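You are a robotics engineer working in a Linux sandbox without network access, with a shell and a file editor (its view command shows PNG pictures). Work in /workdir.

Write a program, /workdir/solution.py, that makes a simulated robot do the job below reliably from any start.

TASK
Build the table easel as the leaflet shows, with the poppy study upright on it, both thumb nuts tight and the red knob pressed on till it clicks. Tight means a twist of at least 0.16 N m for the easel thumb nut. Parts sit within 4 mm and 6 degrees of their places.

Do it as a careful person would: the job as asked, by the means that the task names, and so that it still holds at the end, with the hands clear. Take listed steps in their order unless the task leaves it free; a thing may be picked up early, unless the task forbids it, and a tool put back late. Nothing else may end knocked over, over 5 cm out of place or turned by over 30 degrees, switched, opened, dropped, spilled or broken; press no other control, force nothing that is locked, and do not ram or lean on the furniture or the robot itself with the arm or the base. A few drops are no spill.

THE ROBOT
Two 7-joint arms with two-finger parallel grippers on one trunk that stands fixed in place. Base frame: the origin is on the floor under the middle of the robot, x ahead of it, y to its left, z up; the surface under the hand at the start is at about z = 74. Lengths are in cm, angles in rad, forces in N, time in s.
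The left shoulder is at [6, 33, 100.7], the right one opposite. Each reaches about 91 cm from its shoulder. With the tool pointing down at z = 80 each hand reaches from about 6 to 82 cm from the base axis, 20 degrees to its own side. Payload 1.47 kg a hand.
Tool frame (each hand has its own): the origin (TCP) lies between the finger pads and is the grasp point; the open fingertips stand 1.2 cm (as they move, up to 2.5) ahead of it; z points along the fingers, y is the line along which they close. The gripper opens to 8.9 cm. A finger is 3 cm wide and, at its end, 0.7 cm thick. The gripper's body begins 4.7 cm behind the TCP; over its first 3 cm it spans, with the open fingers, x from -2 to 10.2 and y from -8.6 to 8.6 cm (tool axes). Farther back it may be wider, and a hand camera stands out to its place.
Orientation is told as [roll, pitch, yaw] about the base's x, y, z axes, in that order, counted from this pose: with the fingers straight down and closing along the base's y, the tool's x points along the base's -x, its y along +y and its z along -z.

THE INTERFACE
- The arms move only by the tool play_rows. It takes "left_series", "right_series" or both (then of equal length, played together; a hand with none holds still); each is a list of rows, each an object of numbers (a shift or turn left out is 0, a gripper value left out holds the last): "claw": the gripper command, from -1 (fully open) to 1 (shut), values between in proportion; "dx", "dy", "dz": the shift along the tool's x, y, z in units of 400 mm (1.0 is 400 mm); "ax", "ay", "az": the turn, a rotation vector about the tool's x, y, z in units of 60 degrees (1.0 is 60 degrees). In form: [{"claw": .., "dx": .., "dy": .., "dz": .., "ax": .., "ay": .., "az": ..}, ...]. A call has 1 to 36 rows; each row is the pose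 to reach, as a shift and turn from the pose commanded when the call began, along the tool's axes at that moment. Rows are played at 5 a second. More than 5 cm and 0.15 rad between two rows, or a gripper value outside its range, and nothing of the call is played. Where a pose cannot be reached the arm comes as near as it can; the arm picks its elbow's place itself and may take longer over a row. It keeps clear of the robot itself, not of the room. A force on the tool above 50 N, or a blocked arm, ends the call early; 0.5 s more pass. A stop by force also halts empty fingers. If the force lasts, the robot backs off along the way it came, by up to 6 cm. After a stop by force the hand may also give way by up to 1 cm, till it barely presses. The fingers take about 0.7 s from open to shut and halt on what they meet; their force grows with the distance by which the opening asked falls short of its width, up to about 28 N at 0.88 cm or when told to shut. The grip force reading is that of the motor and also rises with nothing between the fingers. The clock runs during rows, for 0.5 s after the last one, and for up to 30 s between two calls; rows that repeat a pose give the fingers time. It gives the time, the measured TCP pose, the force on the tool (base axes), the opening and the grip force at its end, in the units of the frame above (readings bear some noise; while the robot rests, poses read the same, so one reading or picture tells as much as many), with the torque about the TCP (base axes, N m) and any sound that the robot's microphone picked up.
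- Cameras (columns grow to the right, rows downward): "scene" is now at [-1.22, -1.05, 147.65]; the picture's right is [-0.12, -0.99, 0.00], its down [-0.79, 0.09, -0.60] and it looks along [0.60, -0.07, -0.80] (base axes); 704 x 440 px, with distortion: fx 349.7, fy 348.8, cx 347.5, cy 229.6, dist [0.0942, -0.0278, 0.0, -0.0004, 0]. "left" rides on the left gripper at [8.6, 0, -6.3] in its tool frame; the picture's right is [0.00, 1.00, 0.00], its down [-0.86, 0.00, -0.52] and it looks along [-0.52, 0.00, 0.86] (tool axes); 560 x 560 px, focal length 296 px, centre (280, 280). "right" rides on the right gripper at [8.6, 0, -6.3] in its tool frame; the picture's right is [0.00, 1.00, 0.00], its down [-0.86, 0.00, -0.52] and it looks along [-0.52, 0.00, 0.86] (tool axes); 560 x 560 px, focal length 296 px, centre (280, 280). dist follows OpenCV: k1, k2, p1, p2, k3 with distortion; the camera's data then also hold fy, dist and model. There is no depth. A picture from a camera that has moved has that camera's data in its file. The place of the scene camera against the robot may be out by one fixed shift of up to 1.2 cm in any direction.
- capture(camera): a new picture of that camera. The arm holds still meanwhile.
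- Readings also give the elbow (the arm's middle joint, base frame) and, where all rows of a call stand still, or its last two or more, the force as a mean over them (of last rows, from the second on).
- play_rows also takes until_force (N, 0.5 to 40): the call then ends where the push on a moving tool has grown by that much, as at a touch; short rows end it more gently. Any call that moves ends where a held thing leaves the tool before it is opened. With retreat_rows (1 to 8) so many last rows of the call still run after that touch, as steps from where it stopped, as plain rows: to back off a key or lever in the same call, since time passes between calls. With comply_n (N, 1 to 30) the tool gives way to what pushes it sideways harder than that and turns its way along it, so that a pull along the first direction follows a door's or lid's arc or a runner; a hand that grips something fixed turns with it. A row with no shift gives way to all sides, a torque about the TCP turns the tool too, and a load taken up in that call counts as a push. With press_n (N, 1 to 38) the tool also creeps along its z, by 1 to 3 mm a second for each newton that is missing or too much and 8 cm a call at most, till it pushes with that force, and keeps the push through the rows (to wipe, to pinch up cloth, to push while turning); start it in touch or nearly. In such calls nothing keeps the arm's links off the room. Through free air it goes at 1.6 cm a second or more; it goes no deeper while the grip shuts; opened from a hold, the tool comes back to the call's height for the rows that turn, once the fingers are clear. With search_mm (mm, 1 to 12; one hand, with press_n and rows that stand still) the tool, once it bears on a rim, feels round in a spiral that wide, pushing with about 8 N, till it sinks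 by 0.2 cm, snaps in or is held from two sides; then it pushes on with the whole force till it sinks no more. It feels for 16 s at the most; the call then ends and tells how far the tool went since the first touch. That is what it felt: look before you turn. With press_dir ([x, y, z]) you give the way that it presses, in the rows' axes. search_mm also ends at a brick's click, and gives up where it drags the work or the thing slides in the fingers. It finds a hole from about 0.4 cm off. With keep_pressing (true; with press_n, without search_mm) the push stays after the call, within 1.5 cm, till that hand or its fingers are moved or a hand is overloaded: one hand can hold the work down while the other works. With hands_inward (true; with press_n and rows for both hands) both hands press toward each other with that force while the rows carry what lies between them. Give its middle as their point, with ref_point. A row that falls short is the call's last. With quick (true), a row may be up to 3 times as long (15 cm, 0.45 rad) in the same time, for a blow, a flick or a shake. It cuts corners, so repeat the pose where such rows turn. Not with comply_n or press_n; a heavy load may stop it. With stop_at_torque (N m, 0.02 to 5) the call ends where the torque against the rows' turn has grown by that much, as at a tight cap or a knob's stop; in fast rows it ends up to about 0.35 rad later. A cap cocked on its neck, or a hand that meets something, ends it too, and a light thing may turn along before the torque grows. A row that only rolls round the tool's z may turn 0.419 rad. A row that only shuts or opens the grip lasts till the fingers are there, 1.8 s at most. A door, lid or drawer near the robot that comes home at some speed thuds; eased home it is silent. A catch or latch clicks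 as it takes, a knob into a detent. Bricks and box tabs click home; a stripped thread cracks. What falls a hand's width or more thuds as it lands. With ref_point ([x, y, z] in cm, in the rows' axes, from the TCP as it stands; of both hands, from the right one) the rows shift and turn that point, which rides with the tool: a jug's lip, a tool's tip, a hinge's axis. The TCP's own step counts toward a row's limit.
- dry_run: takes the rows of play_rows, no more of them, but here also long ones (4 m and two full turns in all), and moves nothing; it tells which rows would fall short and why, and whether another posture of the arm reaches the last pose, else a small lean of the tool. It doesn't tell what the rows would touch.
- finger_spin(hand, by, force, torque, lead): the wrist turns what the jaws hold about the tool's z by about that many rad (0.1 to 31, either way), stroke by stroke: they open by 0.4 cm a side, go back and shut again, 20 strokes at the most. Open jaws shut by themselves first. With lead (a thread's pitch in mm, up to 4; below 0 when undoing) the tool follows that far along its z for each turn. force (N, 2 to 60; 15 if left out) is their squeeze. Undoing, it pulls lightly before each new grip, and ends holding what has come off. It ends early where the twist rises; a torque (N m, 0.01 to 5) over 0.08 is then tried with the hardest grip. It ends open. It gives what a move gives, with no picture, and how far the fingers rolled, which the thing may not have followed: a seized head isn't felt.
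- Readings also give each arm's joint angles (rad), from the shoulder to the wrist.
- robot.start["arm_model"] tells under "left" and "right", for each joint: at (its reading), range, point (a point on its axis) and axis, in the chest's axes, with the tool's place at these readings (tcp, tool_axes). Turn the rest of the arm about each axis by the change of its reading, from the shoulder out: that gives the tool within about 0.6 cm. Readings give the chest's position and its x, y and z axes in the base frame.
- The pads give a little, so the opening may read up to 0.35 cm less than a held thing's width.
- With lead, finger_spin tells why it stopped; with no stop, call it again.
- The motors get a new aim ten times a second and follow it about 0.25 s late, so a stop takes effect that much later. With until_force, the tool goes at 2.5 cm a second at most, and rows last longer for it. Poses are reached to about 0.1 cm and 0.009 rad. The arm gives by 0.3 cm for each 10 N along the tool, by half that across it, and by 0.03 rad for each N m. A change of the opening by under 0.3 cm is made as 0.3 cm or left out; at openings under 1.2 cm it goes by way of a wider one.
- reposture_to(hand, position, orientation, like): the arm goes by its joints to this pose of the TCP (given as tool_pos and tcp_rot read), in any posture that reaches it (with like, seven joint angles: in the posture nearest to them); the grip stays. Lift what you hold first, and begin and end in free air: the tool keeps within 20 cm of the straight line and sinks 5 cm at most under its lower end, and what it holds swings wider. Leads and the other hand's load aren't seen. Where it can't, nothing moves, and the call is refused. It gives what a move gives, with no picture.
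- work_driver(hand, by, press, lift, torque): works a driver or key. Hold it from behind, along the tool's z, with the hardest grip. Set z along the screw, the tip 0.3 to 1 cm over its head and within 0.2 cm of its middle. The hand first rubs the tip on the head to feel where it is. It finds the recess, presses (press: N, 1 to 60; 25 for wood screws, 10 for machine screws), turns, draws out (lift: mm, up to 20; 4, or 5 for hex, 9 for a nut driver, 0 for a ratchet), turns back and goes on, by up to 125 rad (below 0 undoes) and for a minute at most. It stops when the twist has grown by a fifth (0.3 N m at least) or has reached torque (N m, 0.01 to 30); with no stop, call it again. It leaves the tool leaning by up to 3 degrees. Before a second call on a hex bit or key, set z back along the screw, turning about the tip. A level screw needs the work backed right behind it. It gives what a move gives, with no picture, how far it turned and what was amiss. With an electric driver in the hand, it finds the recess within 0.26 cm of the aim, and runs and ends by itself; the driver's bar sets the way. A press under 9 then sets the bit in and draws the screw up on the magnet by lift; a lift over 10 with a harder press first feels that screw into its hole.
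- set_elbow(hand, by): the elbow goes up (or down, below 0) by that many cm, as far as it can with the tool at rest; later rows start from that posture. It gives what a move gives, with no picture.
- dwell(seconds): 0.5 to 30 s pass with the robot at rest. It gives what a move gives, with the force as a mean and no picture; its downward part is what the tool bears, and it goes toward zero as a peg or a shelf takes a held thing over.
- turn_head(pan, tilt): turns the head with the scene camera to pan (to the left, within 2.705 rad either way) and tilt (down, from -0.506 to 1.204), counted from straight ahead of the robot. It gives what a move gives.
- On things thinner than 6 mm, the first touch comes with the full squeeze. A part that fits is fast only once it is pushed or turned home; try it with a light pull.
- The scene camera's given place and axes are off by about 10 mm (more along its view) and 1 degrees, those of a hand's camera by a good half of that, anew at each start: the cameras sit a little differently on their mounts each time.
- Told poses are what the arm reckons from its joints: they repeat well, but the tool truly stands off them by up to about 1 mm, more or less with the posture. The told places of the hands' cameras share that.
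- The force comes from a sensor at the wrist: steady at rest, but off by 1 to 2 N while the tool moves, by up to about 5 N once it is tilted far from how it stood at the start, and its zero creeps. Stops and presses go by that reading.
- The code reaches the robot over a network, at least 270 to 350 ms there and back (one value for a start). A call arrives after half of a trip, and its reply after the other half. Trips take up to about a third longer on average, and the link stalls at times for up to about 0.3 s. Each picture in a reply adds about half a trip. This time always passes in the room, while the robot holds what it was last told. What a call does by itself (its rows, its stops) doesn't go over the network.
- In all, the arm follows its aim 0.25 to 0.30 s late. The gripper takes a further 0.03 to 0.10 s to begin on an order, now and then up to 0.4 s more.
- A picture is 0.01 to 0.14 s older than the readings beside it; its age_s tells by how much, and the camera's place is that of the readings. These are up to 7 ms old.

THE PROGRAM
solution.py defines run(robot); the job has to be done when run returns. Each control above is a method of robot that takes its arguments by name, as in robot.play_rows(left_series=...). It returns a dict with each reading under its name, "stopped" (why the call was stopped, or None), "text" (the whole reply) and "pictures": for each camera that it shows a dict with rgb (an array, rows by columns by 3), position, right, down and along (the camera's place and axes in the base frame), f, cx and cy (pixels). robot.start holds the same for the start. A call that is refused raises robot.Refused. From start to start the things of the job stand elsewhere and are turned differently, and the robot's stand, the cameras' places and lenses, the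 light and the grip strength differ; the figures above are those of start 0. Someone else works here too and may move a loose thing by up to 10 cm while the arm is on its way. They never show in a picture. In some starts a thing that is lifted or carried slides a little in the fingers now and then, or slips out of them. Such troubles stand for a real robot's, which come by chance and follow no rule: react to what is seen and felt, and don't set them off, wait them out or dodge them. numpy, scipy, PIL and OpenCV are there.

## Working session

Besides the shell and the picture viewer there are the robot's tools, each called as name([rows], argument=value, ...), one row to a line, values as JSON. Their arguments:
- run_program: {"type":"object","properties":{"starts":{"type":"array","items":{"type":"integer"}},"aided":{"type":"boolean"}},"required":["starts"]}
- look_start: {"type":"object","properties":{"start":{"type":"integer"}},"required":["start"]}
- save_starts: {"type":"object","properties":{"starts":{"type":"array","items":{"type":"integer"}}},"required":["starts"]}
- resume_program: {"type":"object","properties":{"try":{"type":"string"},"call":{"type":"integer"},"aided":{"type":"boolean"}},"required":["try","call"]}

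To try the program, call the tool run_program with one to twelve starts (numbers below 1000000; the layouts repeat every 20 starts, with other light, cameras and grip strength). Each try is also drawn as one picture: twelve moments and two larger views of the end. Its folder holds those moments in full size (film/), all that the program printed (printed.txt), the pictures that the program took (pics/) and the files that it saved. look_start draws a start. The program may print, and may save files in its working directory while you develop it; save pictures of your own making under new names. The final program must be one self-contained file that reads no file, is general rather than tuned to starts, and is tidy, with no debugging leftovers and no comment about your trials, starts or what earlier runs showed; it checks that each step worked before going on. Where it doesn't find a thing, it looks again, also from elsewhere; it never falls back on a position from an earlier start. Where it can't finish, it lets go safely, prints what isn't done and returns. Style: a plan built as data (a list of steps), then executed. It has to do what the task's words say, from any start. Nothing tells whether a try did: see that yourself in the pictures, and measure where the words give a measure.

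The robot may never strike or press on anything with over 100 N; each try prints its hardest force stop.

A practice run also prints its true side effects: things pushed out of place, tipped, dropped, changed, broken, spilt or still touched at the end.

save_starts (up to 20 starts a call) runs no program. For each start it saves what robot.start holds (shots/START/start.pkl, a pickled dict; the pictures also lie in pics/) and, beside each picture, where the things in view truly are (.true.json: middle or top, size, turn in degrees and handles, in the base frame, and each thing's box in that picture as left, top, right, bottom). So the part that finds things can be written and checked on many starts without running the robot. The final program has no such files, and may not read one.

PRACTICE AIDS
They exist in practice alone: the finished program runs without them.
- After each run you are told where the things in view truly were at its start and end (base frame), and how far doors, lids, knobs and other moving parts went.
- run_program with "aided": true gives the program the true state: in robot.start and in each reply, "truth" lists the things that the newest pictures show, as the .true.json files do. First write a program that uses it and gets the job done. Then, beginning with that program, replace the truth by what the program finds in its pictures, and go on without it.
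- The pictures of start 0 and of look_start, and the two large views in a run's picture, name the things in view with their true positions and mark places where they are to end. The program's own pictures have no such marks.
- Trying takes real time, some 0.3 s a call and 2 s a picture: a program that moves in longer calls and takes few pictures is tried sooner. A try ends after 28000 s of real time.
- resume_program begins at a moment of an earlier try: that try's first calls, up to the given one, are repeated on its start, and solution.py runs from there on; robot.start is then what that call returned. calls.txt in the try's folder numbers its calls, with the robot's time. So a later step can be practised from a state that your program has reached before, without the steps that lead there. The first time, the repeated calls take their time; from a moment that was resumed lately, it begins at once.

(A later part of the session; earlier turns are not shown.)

```bash
cd /workdir && grep -n "def mark" -A6 src/b_shapes.py && grep -n "marks" src/*.py && python3 - <<'EOF'
from ed import *
between('f_parts.py','def upright_shape():','def mast_shape():','''def upright_shape():
    shape = Shape().block((-0.8, -0.8, 0), (0.8, 0.8, 17.3)).rod(0.27, 17.3, 19.7, ends=(False, True))
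    for side in (-Y, Y):
        shape.ring(0.8 * side + 5.6 * Z, side, 0.44, hole=True)
    for side in (-X, X, -Y, Y):
        shape.mark("hole" if side[1] else "no hole", side,
                   *(0.8 * side + z * Z for z in (5.6, 4.4, 6.8)))
    return shape


''')
sub('d_vision.py','''    def strength(self, pixels, normals, reach):''','''    def bears(self, mark, pixels):
        """How far the pixels show a colour; or whether the first is, or is not, a hole among them."""
        columns, rows = np.int32(pixels.round()).T
        if mark in COLOURS:
            return self.shows(mark)[rows, columns].mean()
        light = self.tint[rows, columns, 0]
        return (light[0] < light[1:].min() - 0.3) == (mark == "hole")

    def strength(self, pixels, normals, reach):''')
between('d_vision.py','def marked(sightings):','def search(','''def marked(sightings):
    """The share of the shapes' marks that look as they should."""
    verdicts = [0.5]
    for s in sightings:
        T, eye = resolve(s.chain)[0], s.view.T[:3, 3]
        for mark, points, normal in s.shape.marks:
            points = moved(T, points)
            pixels, _ = s.view.project(points)
            if (s.view.contains(pixels) & ~s.blockers.hide(points, eye)
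                    & (unit(eye - points) @ T[:3, :3] @ normal > 0.2)).all():
                verdicts.append(s.view.bears(mark, pixels))
    return np.mean(verdicts)


''')
sub('g_scene.py','''            return score + 0.2 * np.log1p(edges), score, support(seen), (T, level)''','''            merit = score + 0.2 * np.log1p(edges) + 0.08 * kind.lies_as_usual(T)
            return merit, score, support(seen), (T, level)''')
sub('g_scene.py','''Of poses
        that are much alike, the one that explains more edges wins."""''','''Of poses
        that do about as well, the usual one wins, or the one that explains more edges."""''')
sub('f_parts.py','''    def settled(self, T):''','''    def lies_as_usual(self, T):
        return max(T[2, :3] @ spin[:3, :3] @ self.rests[0][2, :3] for spin in self.turns) > 0.9

    def settled(self, T):''')
EOF
sed -i 's/t.kind.like(t.T,T,0.5,0.1)/t.kind.like(t.T,T,0.5,0.21 if t.kind.axis is not None else 0.1)/; s/t.kind.like(t.T,T,0.5,0.15)/t.kind.like(t.T,T,0.5,0.26 if t.kind.axis is not None else 0.15)/' r2.py
python3 r4.py 022_start71 upright 0 2>&1 | tail -8; python3 r4.py 022_start73 stand 0 2>&1 | tail
```

```text
25:    def mark(self, colour, normal, *points):
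26-        """Points that show a telling colour from the side of the normal."""
27-        self.marks.append((colour, np.array(points, float), normal))
28-        return self
29-
30-    def _add(self, points, tangents, normal_a, normal_b, spacing):
31-        n = len(points)
src/b_shapes.py:15:        self.marks = []
src/b_shapes.py:27:        self.marks.append((colour, np.array(points, float), normal))
src/d_vision.py:193:    """The share of the shapes' marks that show the colour that they should have."""
src/d_vision.py:197:        for colour, points, normal in s.shape.marks:
src/j_build.py:550:            facing = max([sight @ normal for _, _, normal in thing.shape.marks], default=1)
Traceback (most recent call last):
  File "/workdir/r4.py", line 18, in <module>
    c,r=np.int32(px[keep].round()).T; o.append(f'{colour}:{s.view.shows(colour)[r,c].mean():.1f}{s.view.tint[r,c].mean(0).round(2)}')
                                                           ~~~~~~~~~~~~^^^^^^^^
  File "all.py", line 460, in shows
    return cv2.inRange(self.tint, *COLOURS[colour]) // 255
                                   ~~~~~~~^^^^^^^^
KeyError: 'no hole'
      stand [61.356, -33.687, 76.197] [-0.034, 0.183, 0.983] False 0.603 0.428 0.5 949 0.739
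      stand [37.241, -1.215, 77.097] [0.048, 0.992, 0.121] False 0.599 0.289 0.5 1085 0.598
      stand [61.805, -33.121, 77.105] [-0.004, -0.981, 0.196] False 0.593 0.452 0.25 953 0.657
      stand [61.358, -35.122, 76.32] [-0.214, -0.896, 0.388] False 0.592 0.366 0.25 817 0.021
      stand [46.457, -3.449, 80.582] [0.994, -0.079, -0.078] False 0.591 0.244 0.1 1083 0.389
      stand [61.223, -35.755, 78.641] [0.311, 0.716, -0.625] False 0.591 0.255 0.5 992 0.56
      stand [47.421, -4.609, 80.642] [0.96, -0.039, 0.277] False 0.59 0.208 0.167 1069 0.378
      stand [59.439, -30.04, 80.191] [0.72, 0.136, -0.68] False 0.589 0.18 0.5 1048 0.484
      stand [60.881, -34.355, 77.563] [0.225, 0.895, -0.385] False 0.588 0.287 0.5 1085 0.04
      stand [46.52, -4.376, 80.741] [0.942, -0.26, 0.213] False 0.585 0.226 0.167 1088 -0.156
```

```bash
cd /workdir && sed -i '/^    for s in seen:$/,+0{x;s/^/x/;x}' r4.py && python3 - <<'EOF'
import re
s=open('/workdir/r4.py').read()
a=s.index("    for s in seen:\n        if len(s)>10:"); b=s.index("t.guess=None")
open('/workdir/r4.py','w').write(s[:a]+s[b:])
EOF
python3 r4.py 022_start71 upright 0 2>&1 | tail -8; python3 r4.py 022_start72 upright 0 2>&1 | tail -8;  python3 r4.py 022_start73 stand 0 2>&1 | head -14; grep -n "stand" runs/022_start73/dbg.txt | head
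```

```text
[37.446 31.009 74.779] [ 0.984 -0.18  -0.   ]
true [103, 109, 83, 0, 66, 0, 0, 0] 0.966 0.94
roll [101, 107, 86, 0, 67, 0, 0, 0] 0.952 0.06
flip [106, 110, 88, 0, 67, 0, 0, 0] 0.847 0.5
      upright [45.942, 29.446, 73.99] [0.0, -1.0, 0.0] True 0.4569999873638153 0.849 0.5 371 1.123
      upright [45.961, 29.443, 73.988] [-0.0, -1.0, -0.0] True 0.4569999873638153 0.961 0.938 361 1.41
      upright [45.948, 29.445, 73.99] [-1.0, -0.0, 0.0] True 0.4569999873638153 0.879 0.5 364 1.153
      upright [45.972, 29.441, 73.988] [-1.0, 0.0, -0.0] True 0.4569999873638153 0.944 0.062 361 1.043
[22.857 30.042 74.782] [ 0.995 -0.097  0.   ]
true [105, 103, 59, 0, 69, 0, 0, 0] 0.936 0.93
roll [104, 102, 59, 0, 70, 0, 0, 0] 0.925 0.07
flip [107, 103, 55, 0, 67, 0, 0, 0] 0.845 0.5
      upright [31.438, 29.2, 73.995] [0.0, -1.0, -0.0] True 0.6520000100135803 0.844 0.5 331 1.235
      upright [31.469, 29.196, 73.996] [-0.0, -1.0, 0.0] True 0.6520000100135803 0.936 0.929 336 1.499
      upright [31.437, 29.201, 73.995] [-1.0, -0.0, -0.0] True 0.6520000100135803 0.881 0.5 325 1.272
      upright [31.476, 29.196, 73.995] [-1.0, 0.0, 0.0] True 0.6520000100135803 0.922 0.071 335 1.142
[ 63.621 -34.032  74.012] [-0.004 -0.     1.   ]
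true [27, 41, 0, 63, 68, 70, 74, 72] 0.89 0.5
roll [13, 40, 0, 43, 47, 67, 85, 84] 0.026 0.5
flip [0, 20, 0, 100, 88, 115, 10, 8] 0.091 0.5
      stand [60.631, -33.753, 73.999] [0.0, 0.001, 1.0] True 0.3869999945163727 0.348 0.5 873 0.581
      stand [60.632, -33.748, 73.999] [-0.0, -0.001, 1.0] True 0.3869999945163727 0.345 0.125 869 0.427
      stand [66.004, -28.513, 74.003] [-0.0, 0.0, 1.0] True 0.2409999966621399 0.2 0.5 930 0.345
      stand [66.107, -28.463, 74.002] [-0.0, 0.0, 1.0] True 0.2409999966621399 0.206 0.167 923 0.217
      stand [63.627, -34.061, 73.981] [0.002, -0.004, 1.0] True 0.3869999945163727 0.751 0.5 896 0.983
      stand [63.626, -34.063, 73.981] [-0.002, 0.004, 1.0] True 0.3869999945163727 0.745 0.875 896 1.128
      stand [65.421, -27.831, 73.999] [0.0, 0.0, 1.0] True 0.2409999966621399 0.177 0.5 943 0.321
      stand [65.038, -27.205, 73.999] [0.0, -0.0, 1.0] True 0.2409999966621399 0.193 0.167 983 0.204
      stand [61.84, -33.214, 77.337] [-0.028, -0.989, 0.142] False 0.657 0.456 0.25 949 0.7
      stand [36.985, 4.852, 77.768] [-0.035, -0.951, -0.308] False 0.649 0.361 0.125 1198 0.55
16:  18   40.7       stand [ 62.77  -34.134  74.002] [-0. -0.  1.] True 0.533 0.399 0.500 976
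17:  18   40.7       stand [ 62.972 -34.195  73.995] [-0.    -0.001  1.   ] True 0.533 0.433 0.708 973
18:  18   40.7       stand [ 34.328 -21.217  74.008] [ 0.001 -0.     1.   ] True 0.522 0.355 0.100 1062
19:  18   40.7       stand [ 34.336 -21.194  74.009] [-0.001  0.001  1.   ] True 0.522 0.361 0.500 1070
20:  18   40.7       stand [ 63.608 -34.065  74.011] [ 0.002 -0.004  1.   ] True 0.533 0.699 0.500 976
21:  18   40.7       stand [ 63.605 -34.094  74.009] [-0.001  0.004  1.   ] True 0.533 0.674 0.875 974
22:  18   40.7       stand [ 34.323 -21.225  74.008] [ 0.001 -0.     1.   ] True 0.522 0.359 0.100 1060
23:  18   40.7       stand [ 34.333 -21.201  74.009] [-0.001  0.001  1.   ] True 0.522 0.364 0.500 1070
157:  77  159.2 measured [[stand [15 9 38 71 6] 0.840]] 1.000 #14
```

```bash
cd /workdir && sed -i "s/out.append(('DIFF',t.kind.name,t.T\[:3,3\].round(1)))/out.append(('DIFF',t.kind.name,min(np.round(gap(t.T,T),2).tolist() for o,T in zip(sc.things,ref) if o.kind is t.kind)))/" r2.py && (python3 r2.py 022_start73 022_start64 022_start68 022_start70 022_start74 > v/r2a.txt 2>&1 &) ; python3 r2.py 020_start53 020_start52 020_start57 020_start58 020_start63 > v/r2b.txt 2>&1; sleep 25; cat v/r2a.txt v/r2b.txt
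```

```text
022_start73 8 13 54 [('DIFF', 'stand', [0.03, 3.14]), ('DIFF', 'study', [0.02, 3.14])]
022_start64 8 13 50 []
022_start68 8 13 68 [('wrong', 'upright', array([0.33, 0.3 ]), array([-0.3, -1. , -0. ]))]
022_start70 8 14 61 [('wrong', 'upright', array([0.24, 0.21]), array([-0.2, -1. ,  0. ]))]
022_start74 8 12 47 [('wrong', 'upright', array([0.35, 0.36]), array([-0.4, -0.9, -0. ]))]
020_start53 8 14 47 [('DIFF', 'stand', [0.09, 3.14]), ('DIFF', 'study', [0.01, 3.14])]
020_start52 8 14 49 [('wrong', 'upright', array([0.22, 0.19]), array([-0.2, -1. ,  0. ]))]
020_start57 8 11 67 [('wrong', 'upright', array([0.38, 0.29]), array([-0.3, -1. , -0. ]))]
020_start58 8 16 47 [('wrong', 'upright', array([0.32, 0.25]), array([-0.3, -1. , -0. ]))]
020_start63 8 14 56 [('wrong', 'upright', array([0.27, 0.29]), array([-0.3, -1. , -0. ]))]
```

```bash
cd /workdir && cat > r5.py <<'EOF'
from rp import *
VERB[0]=0
for run in sys.argv[2:]:
    R=Replay(run); B=R.state('stock'); sc=B.scene; n=pickle.load(open(f'{R.d}/state_stock.pkl','rb'))['call']
    views=[R.view(k) for k in R.captures(0,n)]
    ref=sc.every(sys.argv[1])[0].T
    for t in sc.things[1:]: t.guess=None
    for t in sc.things[1:]:
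        VERB[0]=t.kind.name==sys.argv[1]
        if not t.guess: sc.find(t,views)
        if VERB[0]: print(run,gap(t.T,ref),yaw_of(ref)); break
    VERB[0]=0
EOF
python3 r5.py stand 022_start73 020_start53 022_start64 022_start65; python3 r4.py 022_start68 upright 0 | head -30; python3 r4.py 022_start68 upright 1 | head -30
```

```text
      stand [62.833, -34.138, 74.003] [-0.0, -0.001, 1.0] True 0.5339999794960022 0.396 0.5 979 0.717
      stand [62.772, -34.146, 74.002] [0.0, 0.0, 1.0] True 0.5339999794960022 0.394 0.625 979 0.765
      stand [34.317, -21.224, 74.006] [0.001, -0.001, 1.0] True 0.5220000147819519 0.364 0.167 1068 0.544
      stand [34.335, -21.197, 74.008] [-0.001, 0.001, 1.0] True 0.5220000147819519 0.36 0.5 1068 0.673
      stand [63.616, -34.076, 74.006] [0.001, -0.004, 1.0] True 0.5339999794960022 0.703 0.5 977 1.023
      stand [63.57, -34.4, 74.013] [-0.001, 0.004, 1.0] True 0.5339999794960022 0.576 0.875 978 1.046
      stand [34.314, -21.229, 74.006] [0.001, -0.001, 1.0] True 0.5220000147819519 0.363 0.167 1068 0.543
      stand [34.329, -21.205, 74.007] [-0.001, 0.001, 1.0] True 0.5220000147819519 0.363 0.5 1069 0.676
022_start73 (np.float64(0.03142056169339386), np.float64(3.1376225279820438)) -1.6694810973589571
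      stand [34.3, -21.404, 74.007] [0.0, -0.001, 1.0] True 0.5370000004768372 0.389 0.25 1046 0.611
      stand [34.32, -21.389, 74.007] [-0.0, 0.001, 1.0] True 0.5370000004768372 0.384 0.5 1039 0.706
      stand [62.819, -34.283, 74.0] [-0.001, -0.0, 1.0] True 0.5329999923706055 0.413 0.5 929 0.733
      stand [63.043, -34.321, 74.001] [0.0, 0.001, 1.0] True 0.5329999923706055 0.447 0.792 927 0.884
      stand [34.303, -21.39, 74.008] [0.0, -0.001, 1.0] True 0.5370000004768372 0.392 0.25 1047 0.615
      stand [34.319, -21.39, 74.007] [-0.0, 0.001, 1.0] True 0.5370000004768372 0.383 0.5 1038 0.705
      stand [63.549, -34.258, 74.022] [-0.0, -0.005, 1.0] True 0.5329999923706055 0.722 0.5 918 1.042
      stand [63.543, -34.268, 74.021] [0.0, 0.005, 1.0] True 0.5329999923706055 0.718 0.875 917 1.188
020_start53 (np.float64(0.09081115949947037), np.float64(3.141206111050724)) 1.4703445253273046
      stand [74.531, -36.222, 74.006] [0.0, -0.001, 1.0] True 0.6589999794960022 0.627 0.5 751 1.023
      stand [74.531, -36.223, 74.006] [-0.0, 0.001, 1.0] True 0.6589999794960022 0.63 0.833 751 1.159
      stand [56.769, -27.91, 73.999] [-0.0, 0.001, 1.0] True 0.5509999990463257 0.392 0.5 1184 0.723
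      stand [56.77, -27.903, 73.998] [0.0, -0.0, 1.0] True 0.5509999990463257 0.388 0.125 1185 0.568
      stand [74.533, -36.222, 74.005] [0.0, -0.001, 1.0] True 0.6589999794960022 0.627 0.5 750 1.022
      stand [74.533, -36.223, 74.005] [-0.0, 0.001, 1.0] True 0.6589999794960022 0.629 0.833 747 1.158
      stand [56.77, -27.913, 73.998] [-0.0, 0.001, 1.0] True 0.5509999990463257 0.39 0.5 1184 0.721
      stand [56.771, -27.901, 73.999] [0.0, -0.0, 1.0] True 0.5509999990463257 0.388 0.125 1187 0.569
022_start64 (np.float64(0.09199802382106588), np.float64(0.0006006391540701623)) -1.7359283332610245
      stand [48.055, -33.386, 74.003] [0.0, -0.002, 1.0] True 0.5590000152587891 0.728 0.25 1031 0.963
      stand [48.055, -33.386, 74.003] [-0.0, 0.002, 1.0] True 0.5590000152587891 0.728 0.833 1031 1.197
      stand [30.33, -21.317, 74.01] [0.0, 0.0, 1.0] True 0.550000011920929 0.335 0.167 938 0.531
      stand [30.414, -21.317, 74.009] [-0.0, -0.001, 1.0] True 0.550000011920929 0.343 0.5 940 0.673
022_start65 (np.float64(0.02909270513783558), np.float64(0.0003756406989344125)) -2.1240752008144974
[43.047 21.75  74.791] [ 0.979 -0.204  0.   ]
true [97, 109, 107, 0, 73, 0, 21, 52] 0.828 0.92
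roll [96, 106, 107, 0, 75, 0, 20, 55] 0.817 0.08
flip [97, 113, 107, 0, 73, 0, 14, 45] 0.745 0.36
      upright [51.513, 19.981, 73.994] [0.0, -1.0, 0.0] True 0.6779999732971191 0.742 0.357 446 1.091
      upright [51.515, 19.979, 73.997] [-0.0, -1.0, 0.0] True 0.6779999732971191 0.825 0.917 458 1.399
      upright [51.512, 19.982, 73.993] [-1.0, -0.0, 0.0] True 0.6779999732971191 0.765 0.643 444 1.229
      upright [51.518, 19.98, 73.997] [-1.0, 0.0, 0.0] True 0.6779999732971191 0.814 0.083 457 1.054
[34.706 27.393 74.801] [ 1.     0.004 -0.   ]
true [103, 109, 90, 0, 69, 0, 0, 0] 0.738 0.94
roll [101, 107, 89, 0, 71, 0, 0, 0] 0.722 0.06
flip [107, 110, 94, 0, 70, 0, 0, 0] 0.665 0.5
      upright [43.35, 27.43, 73.996] [0.0, -1.0, 0.0] True 0.6759999990463257 0.664 0.5 380 1.07
      upright [43.358, 27.428, 73.997] [-0.0, -1.0, -0.0] True 0.6759999990463257 0.738 0.944 371 1.321
      upright [43.348, 27.431, 73.996] [-1.0, -0.0, 0.0] True 0.6759999990463257 0.678 0.5 372 1.084
      upright [43.359, 27.429, 73.997] [-1.0, 0.0, -0.0] True 0.6759999990463257 0.721 0.056 367 0.949
      upright [43.349, 27.43, 73.997] [0.0, -1.0, 0.0] True 0.6759999990463257 0.664 0.5 380 1.07
      upright [43.358, 27.427, 73.997] [-0.0, -1.0, -0.0] True 0.6759999990463257 0.736 0.944 369 1.32
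      upright [45.695, 27.765, 74.56] [-0.296, -0.955, -0.018] False 0.675 0.715 0.25 370 0.97
      upright [45.714, 27.77, 74.542] [-0.296, -0.955, -0.021] False 0.675 0.71 0.25 373 0.965
      upright [43.312, 27.735, 74.626] [-0.955, -0.296, -0.001] False 0.664 0.836 0.75 367 1.285
      upright [43.33, 27.462, 74.798] [-0.999, -0.041, 0.0] False 0.664 0.858 0.5 276 1.206
      upright [43.351, 27.461, 74.799] [0.04, -0.999, 0.001] False 0.657 0.818 0.5 292 1.163
      upright [43.327, 27.739, 74.616] [0.298, 0.955, -0.003] False 0.654 0.877 0.917 370 1.386
      upright [43.338, 27.738, 74.617] [0.297, 0.955, -0.007] False 0.654 0.877 0.917 372 1.386
      upright [41.047, 27.73, 74.616] [-0.297, -0.955, -0.006] False 0.638 0.684 0.25 368 0.916
      upright [41.023, 27.455, 74.802] [-0.045, -0.999, -0.006] False 0.638 0.688 0.5 292 1.021
      upright [43.33, 27.742, 74.606] [0.296, 0.955, -0.005] False 0.63 0.877 0.917 371 1.372
      upright [43.328, 27.741, 74.608] [0.297, 0.955, -0.005] False 0.63 0.876 0.917 368 1.371
      upright [43.321, 26.852, 74.56] [0.532, 0.846, -0.039] False 0.628 0.715 0.562 373 0.517
      upright [43.316, 27.729, 74.647] [0.955, 0.296, -0.002] False 0.628 0.83 0.75 366 1.257
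      upright [43.333, 27.739, 74.615] [-0.955, 0.297, -0.008] False 0.624 0.865 0.083 367 1.023
      upright [43.329, 27.738, 74.618] [-0.955, 0.297, -0.005] False 0.624 0.869 0.083 364 1.027
      upright [42.541, 27.742, 74.594] [0.296, -0.955, 0.01] False 0.622 0.723 0.25 375 0.946
      upright [45.702, 27.724, 74.692] [0.297, -0.955, -0.022] False 0.621 0.732 0.25 378 0.955
      upright [45.736, 27.754, 74.593] [0.297, -0.955, 0.011] False 0.621 0.738 0.25 377 0.961
      upright [45.662, 26.823, 74.453] [-0.575, 0.818, 0.003] False 0.619 0.716 0.562 380 1.062
      upright [45.76, 27.766, 74.558] [-0.955, 0.296, -0.017] False 0.619 0.736 0.75 369 1.157
```

```bash
cd /workdir && ls runs/020_start53 runs/020_start53/film; grep -n "study" runs/020_start53/dbg.txt | cut -c1-200 | head -20; grep -n "seated poppy" runs/02[02]_*/dbg.txt | cut -c1-200
```

```text
runs/020_start53:
calls.txt
dbg.txt
film
film.png
log.pkl
pics
printed.txt
show.pkl
solution.py
state_base.pkl
state_cross_rail.pkl
state_ledge.pkl
state_left_brace.pkl
state_left_pin.pkl
state_left_upright.pkl
state_left_washer.pkl
state_mast.pkl
state_right_brace.pkl
state_right_pin.pkl
state_right_upright.pkl
state_right_washer.pkl
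state_stock.pkl

runs/020_start53/film:
00_0s.png
01_33s.png
02_77s.png
03_103s.png
04_153s.png
05_197s.png
06_274s.png
07_342s.png
08_473s.png
09_590s.png
10_772s.png
11_818s.png
runs/020_start55/dbg.txt:818: 483 1122.5 seated poppy study [ 0.026 -0.024 -0.051 -0.014 -0.002  0.004] share 0.825 0.500 True
runs/020_start56/dbg.txt:852: 517 1184.4 seated poppy study [ 0.035 -0.07  -0.043 -0.022  0.     0.   ] share 0.890 0.500 True
runs/020_start57/dbg.txt:739: 426 1001.1 seated poppy study [ 0.053 -0.066 -0.012 -0.024 -0.007  0.   ] share 0.939 0.500 True
runs/020_start58/dbg.txt:806: 460 1075.4 seated poppy study [ 0.016 -0.022 -0.027 -0.016 -0.001  0.006] share 0.905 0.500 True
runs/020_start59/dbg.txt:773: 447 1014.5 seated poppy study [ 0.005 -0.05  -0.009 -0.017  0.     0.003] share 0.933 0.500 True
runs/020_start62/dbg.txt:880: 490 1098.0 seated poppy study [ 0.068 -0.046  0.014 -0.017 -0.002  0.001] share 0.934 0.500 True
runs/022_start65/dbg.txt:879: 510 1098.5 seated poppy study [ 0.044 -0.062  0.026 -0.019 -0.003  0.006] share 0.954 0.500 True
runs/022_start67/dbg.txt:844: 502 1124.5 seated poppy study [ 0.059 -0.08   0.005 -0.022  0.002  0.003] share 0.897 0.500 True
runs/022_start68/dbg.txt:827: 472 1115.8 seated poppy study [ 0.    -0.041 -0.027 -0.022 -0.001 -0.001] share 0.931 0.500 True
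runs/022_start70/dbg.txt:813: 482 1100.5 seated poppy study [ 0.017 -0.048 -0.028 -0.018 -0.003 -0.001] share 0.932 0.500 True
runs/022_start71/dbg.txt:772: 465 1072.3 seated poppy study [ 0.07  -0.053 -0.034 -0.023 -0.005  0.006] share 0.838 0.500 True
runs/022_start72/dbg.txt:856: 495 1119.8 seated poppy study [ 0.039 -0.044  0.024 -0.02   0.    -0.002] share 0.903 0.500 True
runs/022_start73/dbg.txt:869: 506 1118.1 seated poppy study [ 0.005 -0.004 -0.061 -0.022 -0.002 -0.   ] share 0.903 0.500 True
runs/022_start74/dbg.txt:917: 553 1204.9 seated poppy study [ 0.03  -0.037 -0.094 -0.016  0.     0.001] share 0.792 0.500 True
runs/022_start75/dbg.txt:948: 531 1217.7 seated poppy study [-0.013 -0.025 -0.053 -0.02   0.002 -0.009] share 0.929 0.500 True
```

```bash
cd /workdir && python3 - <<'EOF'
from ed import *
between('f_parts.py','def study_shape():','def brace_shape():','''def study_shape():
    shape = Shape().block((-6.2, -0.25, 0), (6.2, 0.25, 13.8))
    petals = np.array([(-2, -0.25, 10), (-1, -0.25, 9), (2.5, -0.25, 7)])
    return shape.mark("poppy", -Y, *petals).mark("no poppy", Y, *petals * (-1, -1, 1))


''')
between('d_vision.py','    def bears(self, mark, pixels):','    def strength(','''    def bears(self, mark, pixels):
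        """How far a mark holds for the pixels: they show a colour, or the first lies in a hole."""
        if mark.startswith("no "):
            return 1 - self.bears(mark[3:], pixels)
        columns, rows = np.int32(pixels.round()).T
        if mark == "hole":
            light = self.tint[rows, columns, 0]
            return float(light[0] < light[1:].min() - 0.3)
        return self.shows(mark)[rows, columns].mean()

''')
sub('b_shapes.py','''    def mark(self, colour, normal, *points):
        """Points that show a telling colour from the side of the normal."""
        self.marks.append((colour, np.array(points, float), normal))''','''    def mark(self, look, normal, *points):
        """Points that have a telling look from the side of the normal."""
        self.marks.append((look, np.array(points, float), normal))''')
between('f_parts.py','    def settled(self, T):','HALF_TURN = ','''    def settling(self, T):
        """The rotation vector that tips it from a pose into the nearest way of lying."""
        turns = np.array(self.turns)[:, :3, :3]
        ups = np.vstack([turns @ rest[2, :3] for rest in self.rests])
        up = ups[(ups @ T[2, :3]).argmax()]
        return unit(np.cross(T[:3, :3] @ up, Z)) * np.arccos(min(up @ T[2, :3], 1))


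''')
between('g_scene.py','''        for T, likeness in cloud.matches(kind, 20):''','''    def calibrate(self''','''        for T, likeness in cloud.matches(kind, 20):
            settling = Rotation.from_rotvec(kind.settling(T))
            for tip in [np.eye(3)] + [settling.as_matrix()] * int(0.08 < settling.magnitude() < 0.6):
                middle = pose(moved(T, kind.middle), tip @ T[:3, :3])
                yield Guess(middle, 0.4, kind.swing), pose(-kind.middle), likeness, False

    def oddness(self, thing, T):
        """How much speaks against a thing's lying in a pose: it is sunk into the table or a wall,
        borne by nothing, or tilted with nothing to lean on."""
        body, room, others = thing.shape.body.at(T), self.room(), self.boxes([thing])
        if body.touch(room, -0.7) or not body.touch(room[:1] + others, 0.8):
            return 0.6
        steady = body.touch(others, 0.4) or np.linalg.norm(thing.kind.settling(T)) < 0.12
        return 0.05 if steady else 0.2

    def find(self, thing, views, anyhow=False, least=0.0):
        """Looks for a thing in its holder and all over the table, lying as usual or anyhow. It is
        taken as found if enough speaks for it, and at least the given share of its edges. Of poses
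        that do about as well, the usual one wins, or the one that explains more edges."""
        kind, cores, found = thing.kind, self.boxes([thing], "core"), [Find(0, 0, 0)]
        group = [(kind.shape, SAME)] + [(KINDS[name].shape, offset)
                                        for name, offset in HOLDERS.get(kind.name, [])]

        def rate(guess, offset, likeness, level):
            seen = [Sighting(view, shape, [guess, offset @ place], view.robot + cores)
                    for view in views for shape, place in group]
            spread = guess.cov / 4
            fit(seen, [guess], [(guess, guess.cov)] + [(guess, spread)] * (not level))
            T, edges = guess.T @ offset, sum(s.support() for s in seen)
            score = support(seen) + 0.6 * likeness + 0.4 * (marked(seen) - 0.5)
            score -= 0 if level else self.oddness(thing, T)
            LOG("     ", kind.name, guess.T[:3, 3], T[2, :3], level, likeness, support(seen), marked(seen), sum(map(len, seen)), score)
            merit = score + 0.2 * np.log1p(edges) + 0.08 * kind.lies_as_usual(T)
            return Find(merit, score, support(seen), T, likeness, level)

        rests = kind.rests if anyhow else kind.rests[:1]
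        sources = [itertools.chain(self.slotted(thing), self.lying(thing, views, rests)),
                   self.lying(thing, views, rests[:1], 2.5)]
        for source in sources + [self.tumbled(thing, views)] * (anyhow and thing is not self.base):
            found += itertools.starmap(rate, source)
            best = max(found)
            if best.score > 0.95 and best.share > self.SURE + 0.08 * anyhow:
                break
        if best.score > 0.8 and best.level:
            middle = pose(moved(best.T, kind.middle))
            turned = Guess(middle @ turn(Z, PI), (0.1, 0.1, 0.02), (0.002, 0.002, 0.01))
            best = max(best, rate(turned, inv(middle) @ best.T, best.likeness, True))
        if best.score < 0.95 or best.share < least:
            return False
        thing.set(best.T, level=best.level)
        return True

''')
sub('g_scene.py','''class Scene:
    """What is known''','''@dataclass(order=True)
class Find:
    """A pose in which a thing may lie, and what speaks for it. The best has the most merit."""
    merit: float
    score: float = field(compare=False)
    share: float = field(compare=False)
    T: np.ndarray = field(default=None, compare=False)
    likeness: float = field(default=0.0, compare=False)
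    level: bool = field(default=False, compare=False)


class Scene:
    """What is known''')
EOF
head -30 src/a_math.py; grep -n "def unit" -A4 src/a_math.py
```

```text
"""Builds the table easel from its loose parts, in the order of the leaflet.

The hand cameras are calibrated on the easel base. Every part is found by its
colour and outline and then located by fitting its edges. A part is gripped in a way that suits
both its pick-up and its place, lined up with its place by sight, and pushed home by feel.
Lengths are in cm, angles in rad, poses are 4 x 4 matrices in the robot's base frame.
"""
import collections
import contextlib
import functools
import itertools
from dataclasses import dataclass

import cv2
import numpy as np
from scipy import ndimage
from scipy.sparse.csgraph import dijkstra
from scipy.spatial.transform import Rotation

# ---------------------------------------------------------------------------- poses and boxes

X, Y, Z = np.eye(3)
SAME = np.eye(4)
PI = np.pi
TABLE = 74.0


def unit(v):
    v = np.asarray(v, float)
    return v / np.maximum(np.linalg.norm(v, axis=-1, keepdims=True), 1e-12)
28:def unit(v):
29-    v = np.asarray(v, float)
30-    return v / np.maximum(np.linalg.norm(v, axis=-1, keepdims=True), 1e-12)
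31-
32-
```

```bash
cd /workdir && sed -i 's/^from dataclasses import dataclass$/from dataclasses import dataclass, field/' src/a_math.py && grep -n "can_lie\|settled" src/*.py; (python3 r2.py 022_start73 022_start64 022_start68 022_start70 022_start74 022_start66 022_start72 > v/r2a.txt 2>&1 &) ; python3 r2.py 020_start53 020_start52 020_start57 020_start58 020_start63 020_start61 020_start54 > v/r2b.txt 2>&1; sleep 25; cat v/r2a.txt v/r2b.txt
```

```text
022_start73 8 16 65 []
022_start64 8 20 61 []
022_start68 8 17 69 []
022_start70 8 14 64 []
022_start74 8 15 62 []
022_start66 8 14 53 []
022_start72 8 15 48 []
020_start53 8 17 64 [('DIFF', 'stand', [0.09, 3.14]), ('DIFF', 'study', [0.01, 3.14]), ('wrong', 'study', array([0.08, 3.13]), array([-0.,  0.,  1.]))]
020_start52 8 15 60 []
020_start57 8 16 67 []
020_start58 8 14 50 []
020_start63 8 16 59 []
020_start61 8 17 46 []
020_start54 8 16 67 []
```

```bash
cd /workdir && (timeout 500 python3 fdrop.py 3 > v/fd3.txt 2>&1 &) ; timeout 500 python3 fdrop.py 8 > v/fd8.txt 2>&1; sleep 5; cat v/fd3.txt v/fd8.txt | cut -c1-160
```

```text
3 upright 0 [29. 25.] ok []  t 29 cpu 1
3 upright 1 [48. 21.] ok []  t 38 cpu 1
3 brace 0 [69.  3.] ok []  t 30 cpu 1
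3 brace 1 [ 45. -23.] ok ['bra']  t 66 cpu 2
3 brace 2 [66.  5.] ok ['bra']  t 66 cpu 2
3 brace 3 [63.  5.] ok ['bra']  t 74 cpu 2
3 pin 0 [ 40. -14.] ok ['led', 'pin']  t 93 cpu 4
3 ledge 0 [37. -3.] ok []  t 38 cpu 1
3 ledge 1 [ 53. -22.] no hand can get at the ledge []  t 0 cpu 1
3 ledge 2 [79. 17.] the ledge can be neither set down nor handed over ['H', 'H', 'H', 'H', 'H', 'H', 'H', 'H', 'H', 'H', 'H', 'H', 'H', 'H', 'H', 'H', 'H', 'H']
3 ledge 3 [39. -5.] ok ['H']  t 62 cpu 2
3 mast 0 [67.  0.] ok []  t 40 cpu 2
3 mast 1 [57.  5.] ok ['H']  t 61 cpu 3
3 rail 0 [28. -1.] ok []  t 52 cpu 2
3 rail 1 [ 39. -15.] ok ['H']  t 73 cpu 3
3 washer 0 [ 43. -29.] ok []  t 43 cpu 1
3 nut 0 [ 41. -36.] ok []  t 182 cpu 1
3 nut 1 [ 37. -40.] ok ['nut']  t 211 cpu 2
3 nut 2 [ 43. -37.] ok ['nut']  t 223 cpu 9
3 clamp 0 [75. 21.] ok []  t 37 cpu 1
3 clamp 1 [72. 19.] ok ['H']  t 65 cpu 3
3 clamp 2 [70. 17.] ok ['cla']  t 63 cpu 3
3 clamp 3 [70. 22.] ok ['cla']  t 62 cpu 3
3 clamp 4 [69. 20.] ok ['cla']  t 68 cpu 3
3 clamp 5 [75. 24.] ok ['cla', 'cla']  t 85 cpu 5
3 knob 0 [53.  5.] ok []  t 28 cpu 1
3 knob 1 [ 53. -20.] ok ['kno', 'kno']  t 91 cpu 4
3 pot 0 [ 67. -34.] ok []  t 34 cpu 2
3 pot 1 [ 69. -27.] ok ['pot']  t 64 cpu 4
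3 pot 2 [ 66. -33.] there is no clear way for the left arm ['H']  t 50 cpu 15
3 beaker 0 [ 33. -44.] ok []  t 26 cpu 1
3 beaker 1 [ 38. -47.] ok []  t 33 cpu 1
8 upright 0 [33. 17.] ok []  t 36 cpu 1
8 upright 1 [43.  8.] ok ['H']  t 59 cpu 2
8 brace 0 [49.  8.] ok ['bra']  t 57 cpu 2
8 brace 1 [51.  3.] ok ['bra', 'bra']  t 100 cpu 3
8 brace 2 [49.  9.] ok ['bra', 'bra']  t 95 cpu 4
8 brace 3 [49.  8.] ok ['bra']  t 64 cpu 2
8 pin 0 [ 35. -16.] ok ['pin']  t 81 cpu 3
8 ledge 0 [72. 16.] ok []  t 41 cpu 1
8 ledge 1 [77. 17.] ok ['H']  t 60 cpu 2
8 ledge 2 [67. 13.] ok ['H']  t 66 cpu 7
8 ledge 3 [36. -2.] ok ['H']  t 76 cpu 4
8 mast 0 [39. -5.] ok []  t 48 cpu 2
8 mast 1 [41. 24.] ok ['H']  t 66 cpu 2
8 rail 0 [ 35. -29.] ok []  t 45 cpu 2
8 rail 1 [ 35. -29.] ok ['H']  t 63 cpu 3
8 washer 0 [ 44. -34.] ok []  t 40 cpu 1
8 nut 0 [ 43. -37.] ok []  t 176 cpu 1
8 nut 1 [ 39. -36.] ok ['nut']  t 199 cpu 2
8 nut 2 [ 36. -34.] ok ['nut']  t 206 cpu 4
8 clamp 0 [68. 21.] ok []  t 37 cpu 1
8 clamp 1 [65. 26.] ok ['H']  t 54 cpu 3
8 clamp 2 [68. 25.] ok ['cla']  t 63 cpu 3
8 clamp 3 [68. 27.] ok ['cla']  t 67 cpu 3
8 clamp 4 [64. 19.] ok ['cla']  t 62 cpu 3
8 clamp 5 [70. 19.] ok ['H']  t 70 cpu 3
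8 knob 0 [ 71. -11.] ok []  t 33 cpu 1
8 knob 1 [52.  2.] ok ['kno', 'kno']  t 92 cpu 4
8 pot 0 [ 48. -49.] ok []  t 28 cpu 1
8 pot 1 [ 49. -46.] ok []  t 41 cpu 2
8 pot 2 [72. -4.] ok ['pot']  t 90 cpu 4
8 beaker 0 [ 52. -41.] ok []  t 24 cpu 1
8 beaker 1 [55.  8.] ok ['bea']  t 58 cpu 3
8 beaker 2 [ 49. -37.] ok ['H']  t 47 cpu 4
```

```bash
cd /workdir && for d in runs/022_*; do echo $d $(stat -c '%y' $d/state_stock.pkl | cut -c12-19) $(stat -c '%y' $d/dbg.txt | cut -c12-19) $(grep -h "done up to" $d/printed.txt | cut -c1-80); done; python3 - <<'EOF'
import json,glob
f=sorted(glob.glob('/workdir/shots/0/pics/*.true.json'))
print(f); d=json.load(open(f[0])); print(type(d)); print(json.dumps(d)[:1500])
EOF
```

```text
runs/022_start64 12:27:37 12:48:54 done up to left brace t 557.0 wall 1371
runs/022_start65 12:27:40 13:38:58 done up to brush beaker t 1290.2 wall 4374
runs/022_start66 12:27:51 13:37:58 done up to left thumb nut t 1388.0 wall 4314
runs/022_start67 12:28:14 13:38:48 done up to brush beaker t 1321.2 wall 4338
runs/022_start68 12:27:49 13:35:44 done up to brush beaker t 1302.8 wall 4181
runs/022_start69 12:28:55 13:39:12 done up to right pin t 1535.0 wall 4332
runs/022_start70 12:28:12 13:40:12 done up to brush beaker t 1269.0 wall 4423
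runs/022_start71 12:28:20 13:36:25 done up to brush beaker t 1262.9 wall 4194
runs/022_start72 12:28:17 13:44:53 done up to brush beaker t 1441.7 wall 4702
runs/022_start73 12:28:46 13:41:50 done up to brush beaker t 1301.2 wall 4490
runs/022_start74 12:28:38 13:43:19 done up to brush beaker t 1388.6 wall 4581
runs/022_start75 12:28:49 13:48:05 done up to brush beaker t 1403.3 wall 4864
['/workdir/shots/0/pics/000_left.true.json', '/workdir/shots/0/pics/000_right.true.json', '/workdir/shots/0/pics/000_scene.true.json']
<class 'dict'>
{"time_s": 0.0, "things": [{"name": "easel base", "centre": [67.9, -10.3, 75.4], "size": [23.0, 16.0, 2.8], "yaw": -70.0, "tilt": 0, "foot_top_z": [74.0, 76.8], "box": [105, 295, 269, 398]}, {"name": "easel upright", "centre": [48.0, 31.8, 74.8], "size": [1.6, 1.6, 19.7], "yaw": -68.0, "tilt": 90, "foot_top_z": [74.0, 75.6], "box": [454, 177, 480, 301]}, {"name": "easel brace", "centre": [69.8, 6.6, 76.4], "size": [1.0, 4.0, 4.8], "yaw": -80.0, "tilt": 0, "foot_top_z": [74.0, 78.8], "box": [284, 348, 293, 373]}, {"name": "shelf pin", "centre": [43.4, -16.7, 76.0], "size": [0.8, 5.2, 0.8], "yaw": -101.0, "tilt": 0, "foot_top_z": [75.6, 76.4], "box": [107, 197, 117, 237]}, {"name": "steel washer", "centre": [41.9, -24.1, 75.6], "size": [2.0, 2.0, 0.3], "yaw": -101.0, "tilt": 0, "foot_top_z": [75.5, 75.8], "box": [43, 197, 61, 213]}, {"name": "easel upright", "centre": [61.0, 23.1, 74.8], "size": [1.6, 1.6, 19.7], "yaw": -82.0, "tilt": 90, "foot_top_z": [74.0, 75.6], "box": [381, 264, 400, 362]}, {"name": "easel brace", "centre": [76.5, 6.1, 76.4], "size": [1.0, 4.0, 4.8], "yaw": -105.0, "tilt": 0, "foot_top_z": [74.0, 78.8], "box": [280, 374, 291, 398]}, {"name": "shelf pin", "centre": [42.6, -20.4, 76.0], "size": [0.8, 5.2, 0.8], "yaw": -101.0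, "tilt": 0, "foot_top_z": [75.6, 76.4], "box": [75, 191, 88, 232]}, {"name": "steel washer", "centre": [41.1, -27.9, 75.6], "size": [2.0, 2.0, 0.3], "yaw": -101.0, "tilt": 0, "foot_top_z": [75.5, 75.8], "box": [11, 191, 30, 208]}, {"name
```

```bash
cd /workdir && cat > x_stress.py <<'EOF'
# development only: fault injection, to practise the recovery (never part of the final program)
ODDS = dict(pin=0.35, washer=0.4, nut=0.35, study=0.5, clamp=0.4, knob=0.5, pot=0.35, beaker=0.35,
            brace=0.15, upright=0.25, mast=0.3, rail=0.3, ledge=0.25)
_RND = []; _DROPPED = set()
def rnd():
    if not _RND: _RND.append(np.random.default_rng(int(abs(np.sum(_START["pictures"]["left"]["rgb"][::7, ::7].astype(int))))))
    return _RND[0]
def drop(arm, how):
    LOG("INJECT drop", arm.load.kind.name, how, arm.load.T[:3, 3])
    name = arm.load.kind.name; _DROPPED.add(arm.load)
    arm.play([arm.aim], min(arm.grip.width + 1.0, WIDE_OPEN))
    raise Trouble(f"the {name} slipped out of the fingers")
_take = Handler.take
def take(self, thing, stance):
    arm = stance.arm; arm.doomed = False
    if thing in _DROPPED or rnd().random() > ODDS[thing.kind.name]: return _take(self, thing, stance)
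    if rnd().random() < 0.33:
        ok = _take(self, thing, stance); arm.doomed = ok; return ok
    way = thing.exit
    if not self.grasp(thing, stance): return False
    arm.move(pose(unit(way)) @ arm.aim, pose(way * rnd().uniform(0.37, 1)) @ arm.aim)
    drop(arm, "lift")
Handler.take = take
_swing = Arm.swing
def swing(self, q, goal=None):
    if self.load and getattr(self, "doomed", False):
        self.doomed = False
        _swing(self, self.joints + rnd().uniform(0.1, 0.7) * (q - self.joints))
        drop(self, "swing")
    return _swing(self, q, goal)
Arm.swing = swing
def _cap(self, other):
    if _ROBOT[0].t > 3300: raise Impasse("dev time limit")
    v = _capture(self, other); v.call = _ROBOT[0].n; return v
Arm.capture = _cap
_save = save_state
def save_state(b, name):
    with contextlib.suppress(ValueError): _save(b, name)
_do = Builder.do
def do(self, step):
    sc = self.scene
    mine = [t for t in sc.movable() if t.kind.name == step.kind]
    if mine and rnd().random() < 0.1:
        t = mine[0]
        for _ in range(50):
            a, r = rnd().uniform(0, 2 * PI), rnd().uniform(2, 10); m = pose(moved(t.T, t.kind.middle))
            T = shift(r * np.cos(a), r * np.sin(a), 0) @ m @ turn(Z, rnd().uniform(-0.4, 0.4)) @ inv(m) @ t.T
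            if not t.shape.hull.at(T).touch(sc.boxes([t]), 1.5) and T[0, 3] < 75:
                LOG("INJECT shift", step.kind, t.T[:3, 3], T[:3, 3]); t.set(T); break
    try: _do(self, step)
    except Impasse as e:
        LOG("STRESS FAIL", step.name, e); print("failed:", step.name, e)
        if step.kind in ("base", "upright", "ledge", "mast", "rail") or "dev time" in str(e): raise
        self.stand_down()
        for t in [t for t in sc.every(step.kind) if not t.carrier and (not t.guess or not t.level)][:1]: sc.things.remove(t)
        self.built[step.name] = sc.base
Builder.do = do
EOF
python3 mk.py "" "" x_stress.py && python3 -c "
import ast;ast.parse(open('/workdir/solution.py').read())" && cp -r src src_023 && ./fk.sh 1 2
```

```text
1 ok | site [ 51.5 -10.    0.3] t 1002 cpu 30 short 0 risk 2/76 [] ['ledge', 'brace', 'DRAG', '[', ']', 'brace']
2 ok | site [56.5 -7.   0. ] t 976 cpu 29 short 0 risk 1/77 [] ['ledge', 'brace', 'DRAG', '[', ']']
```

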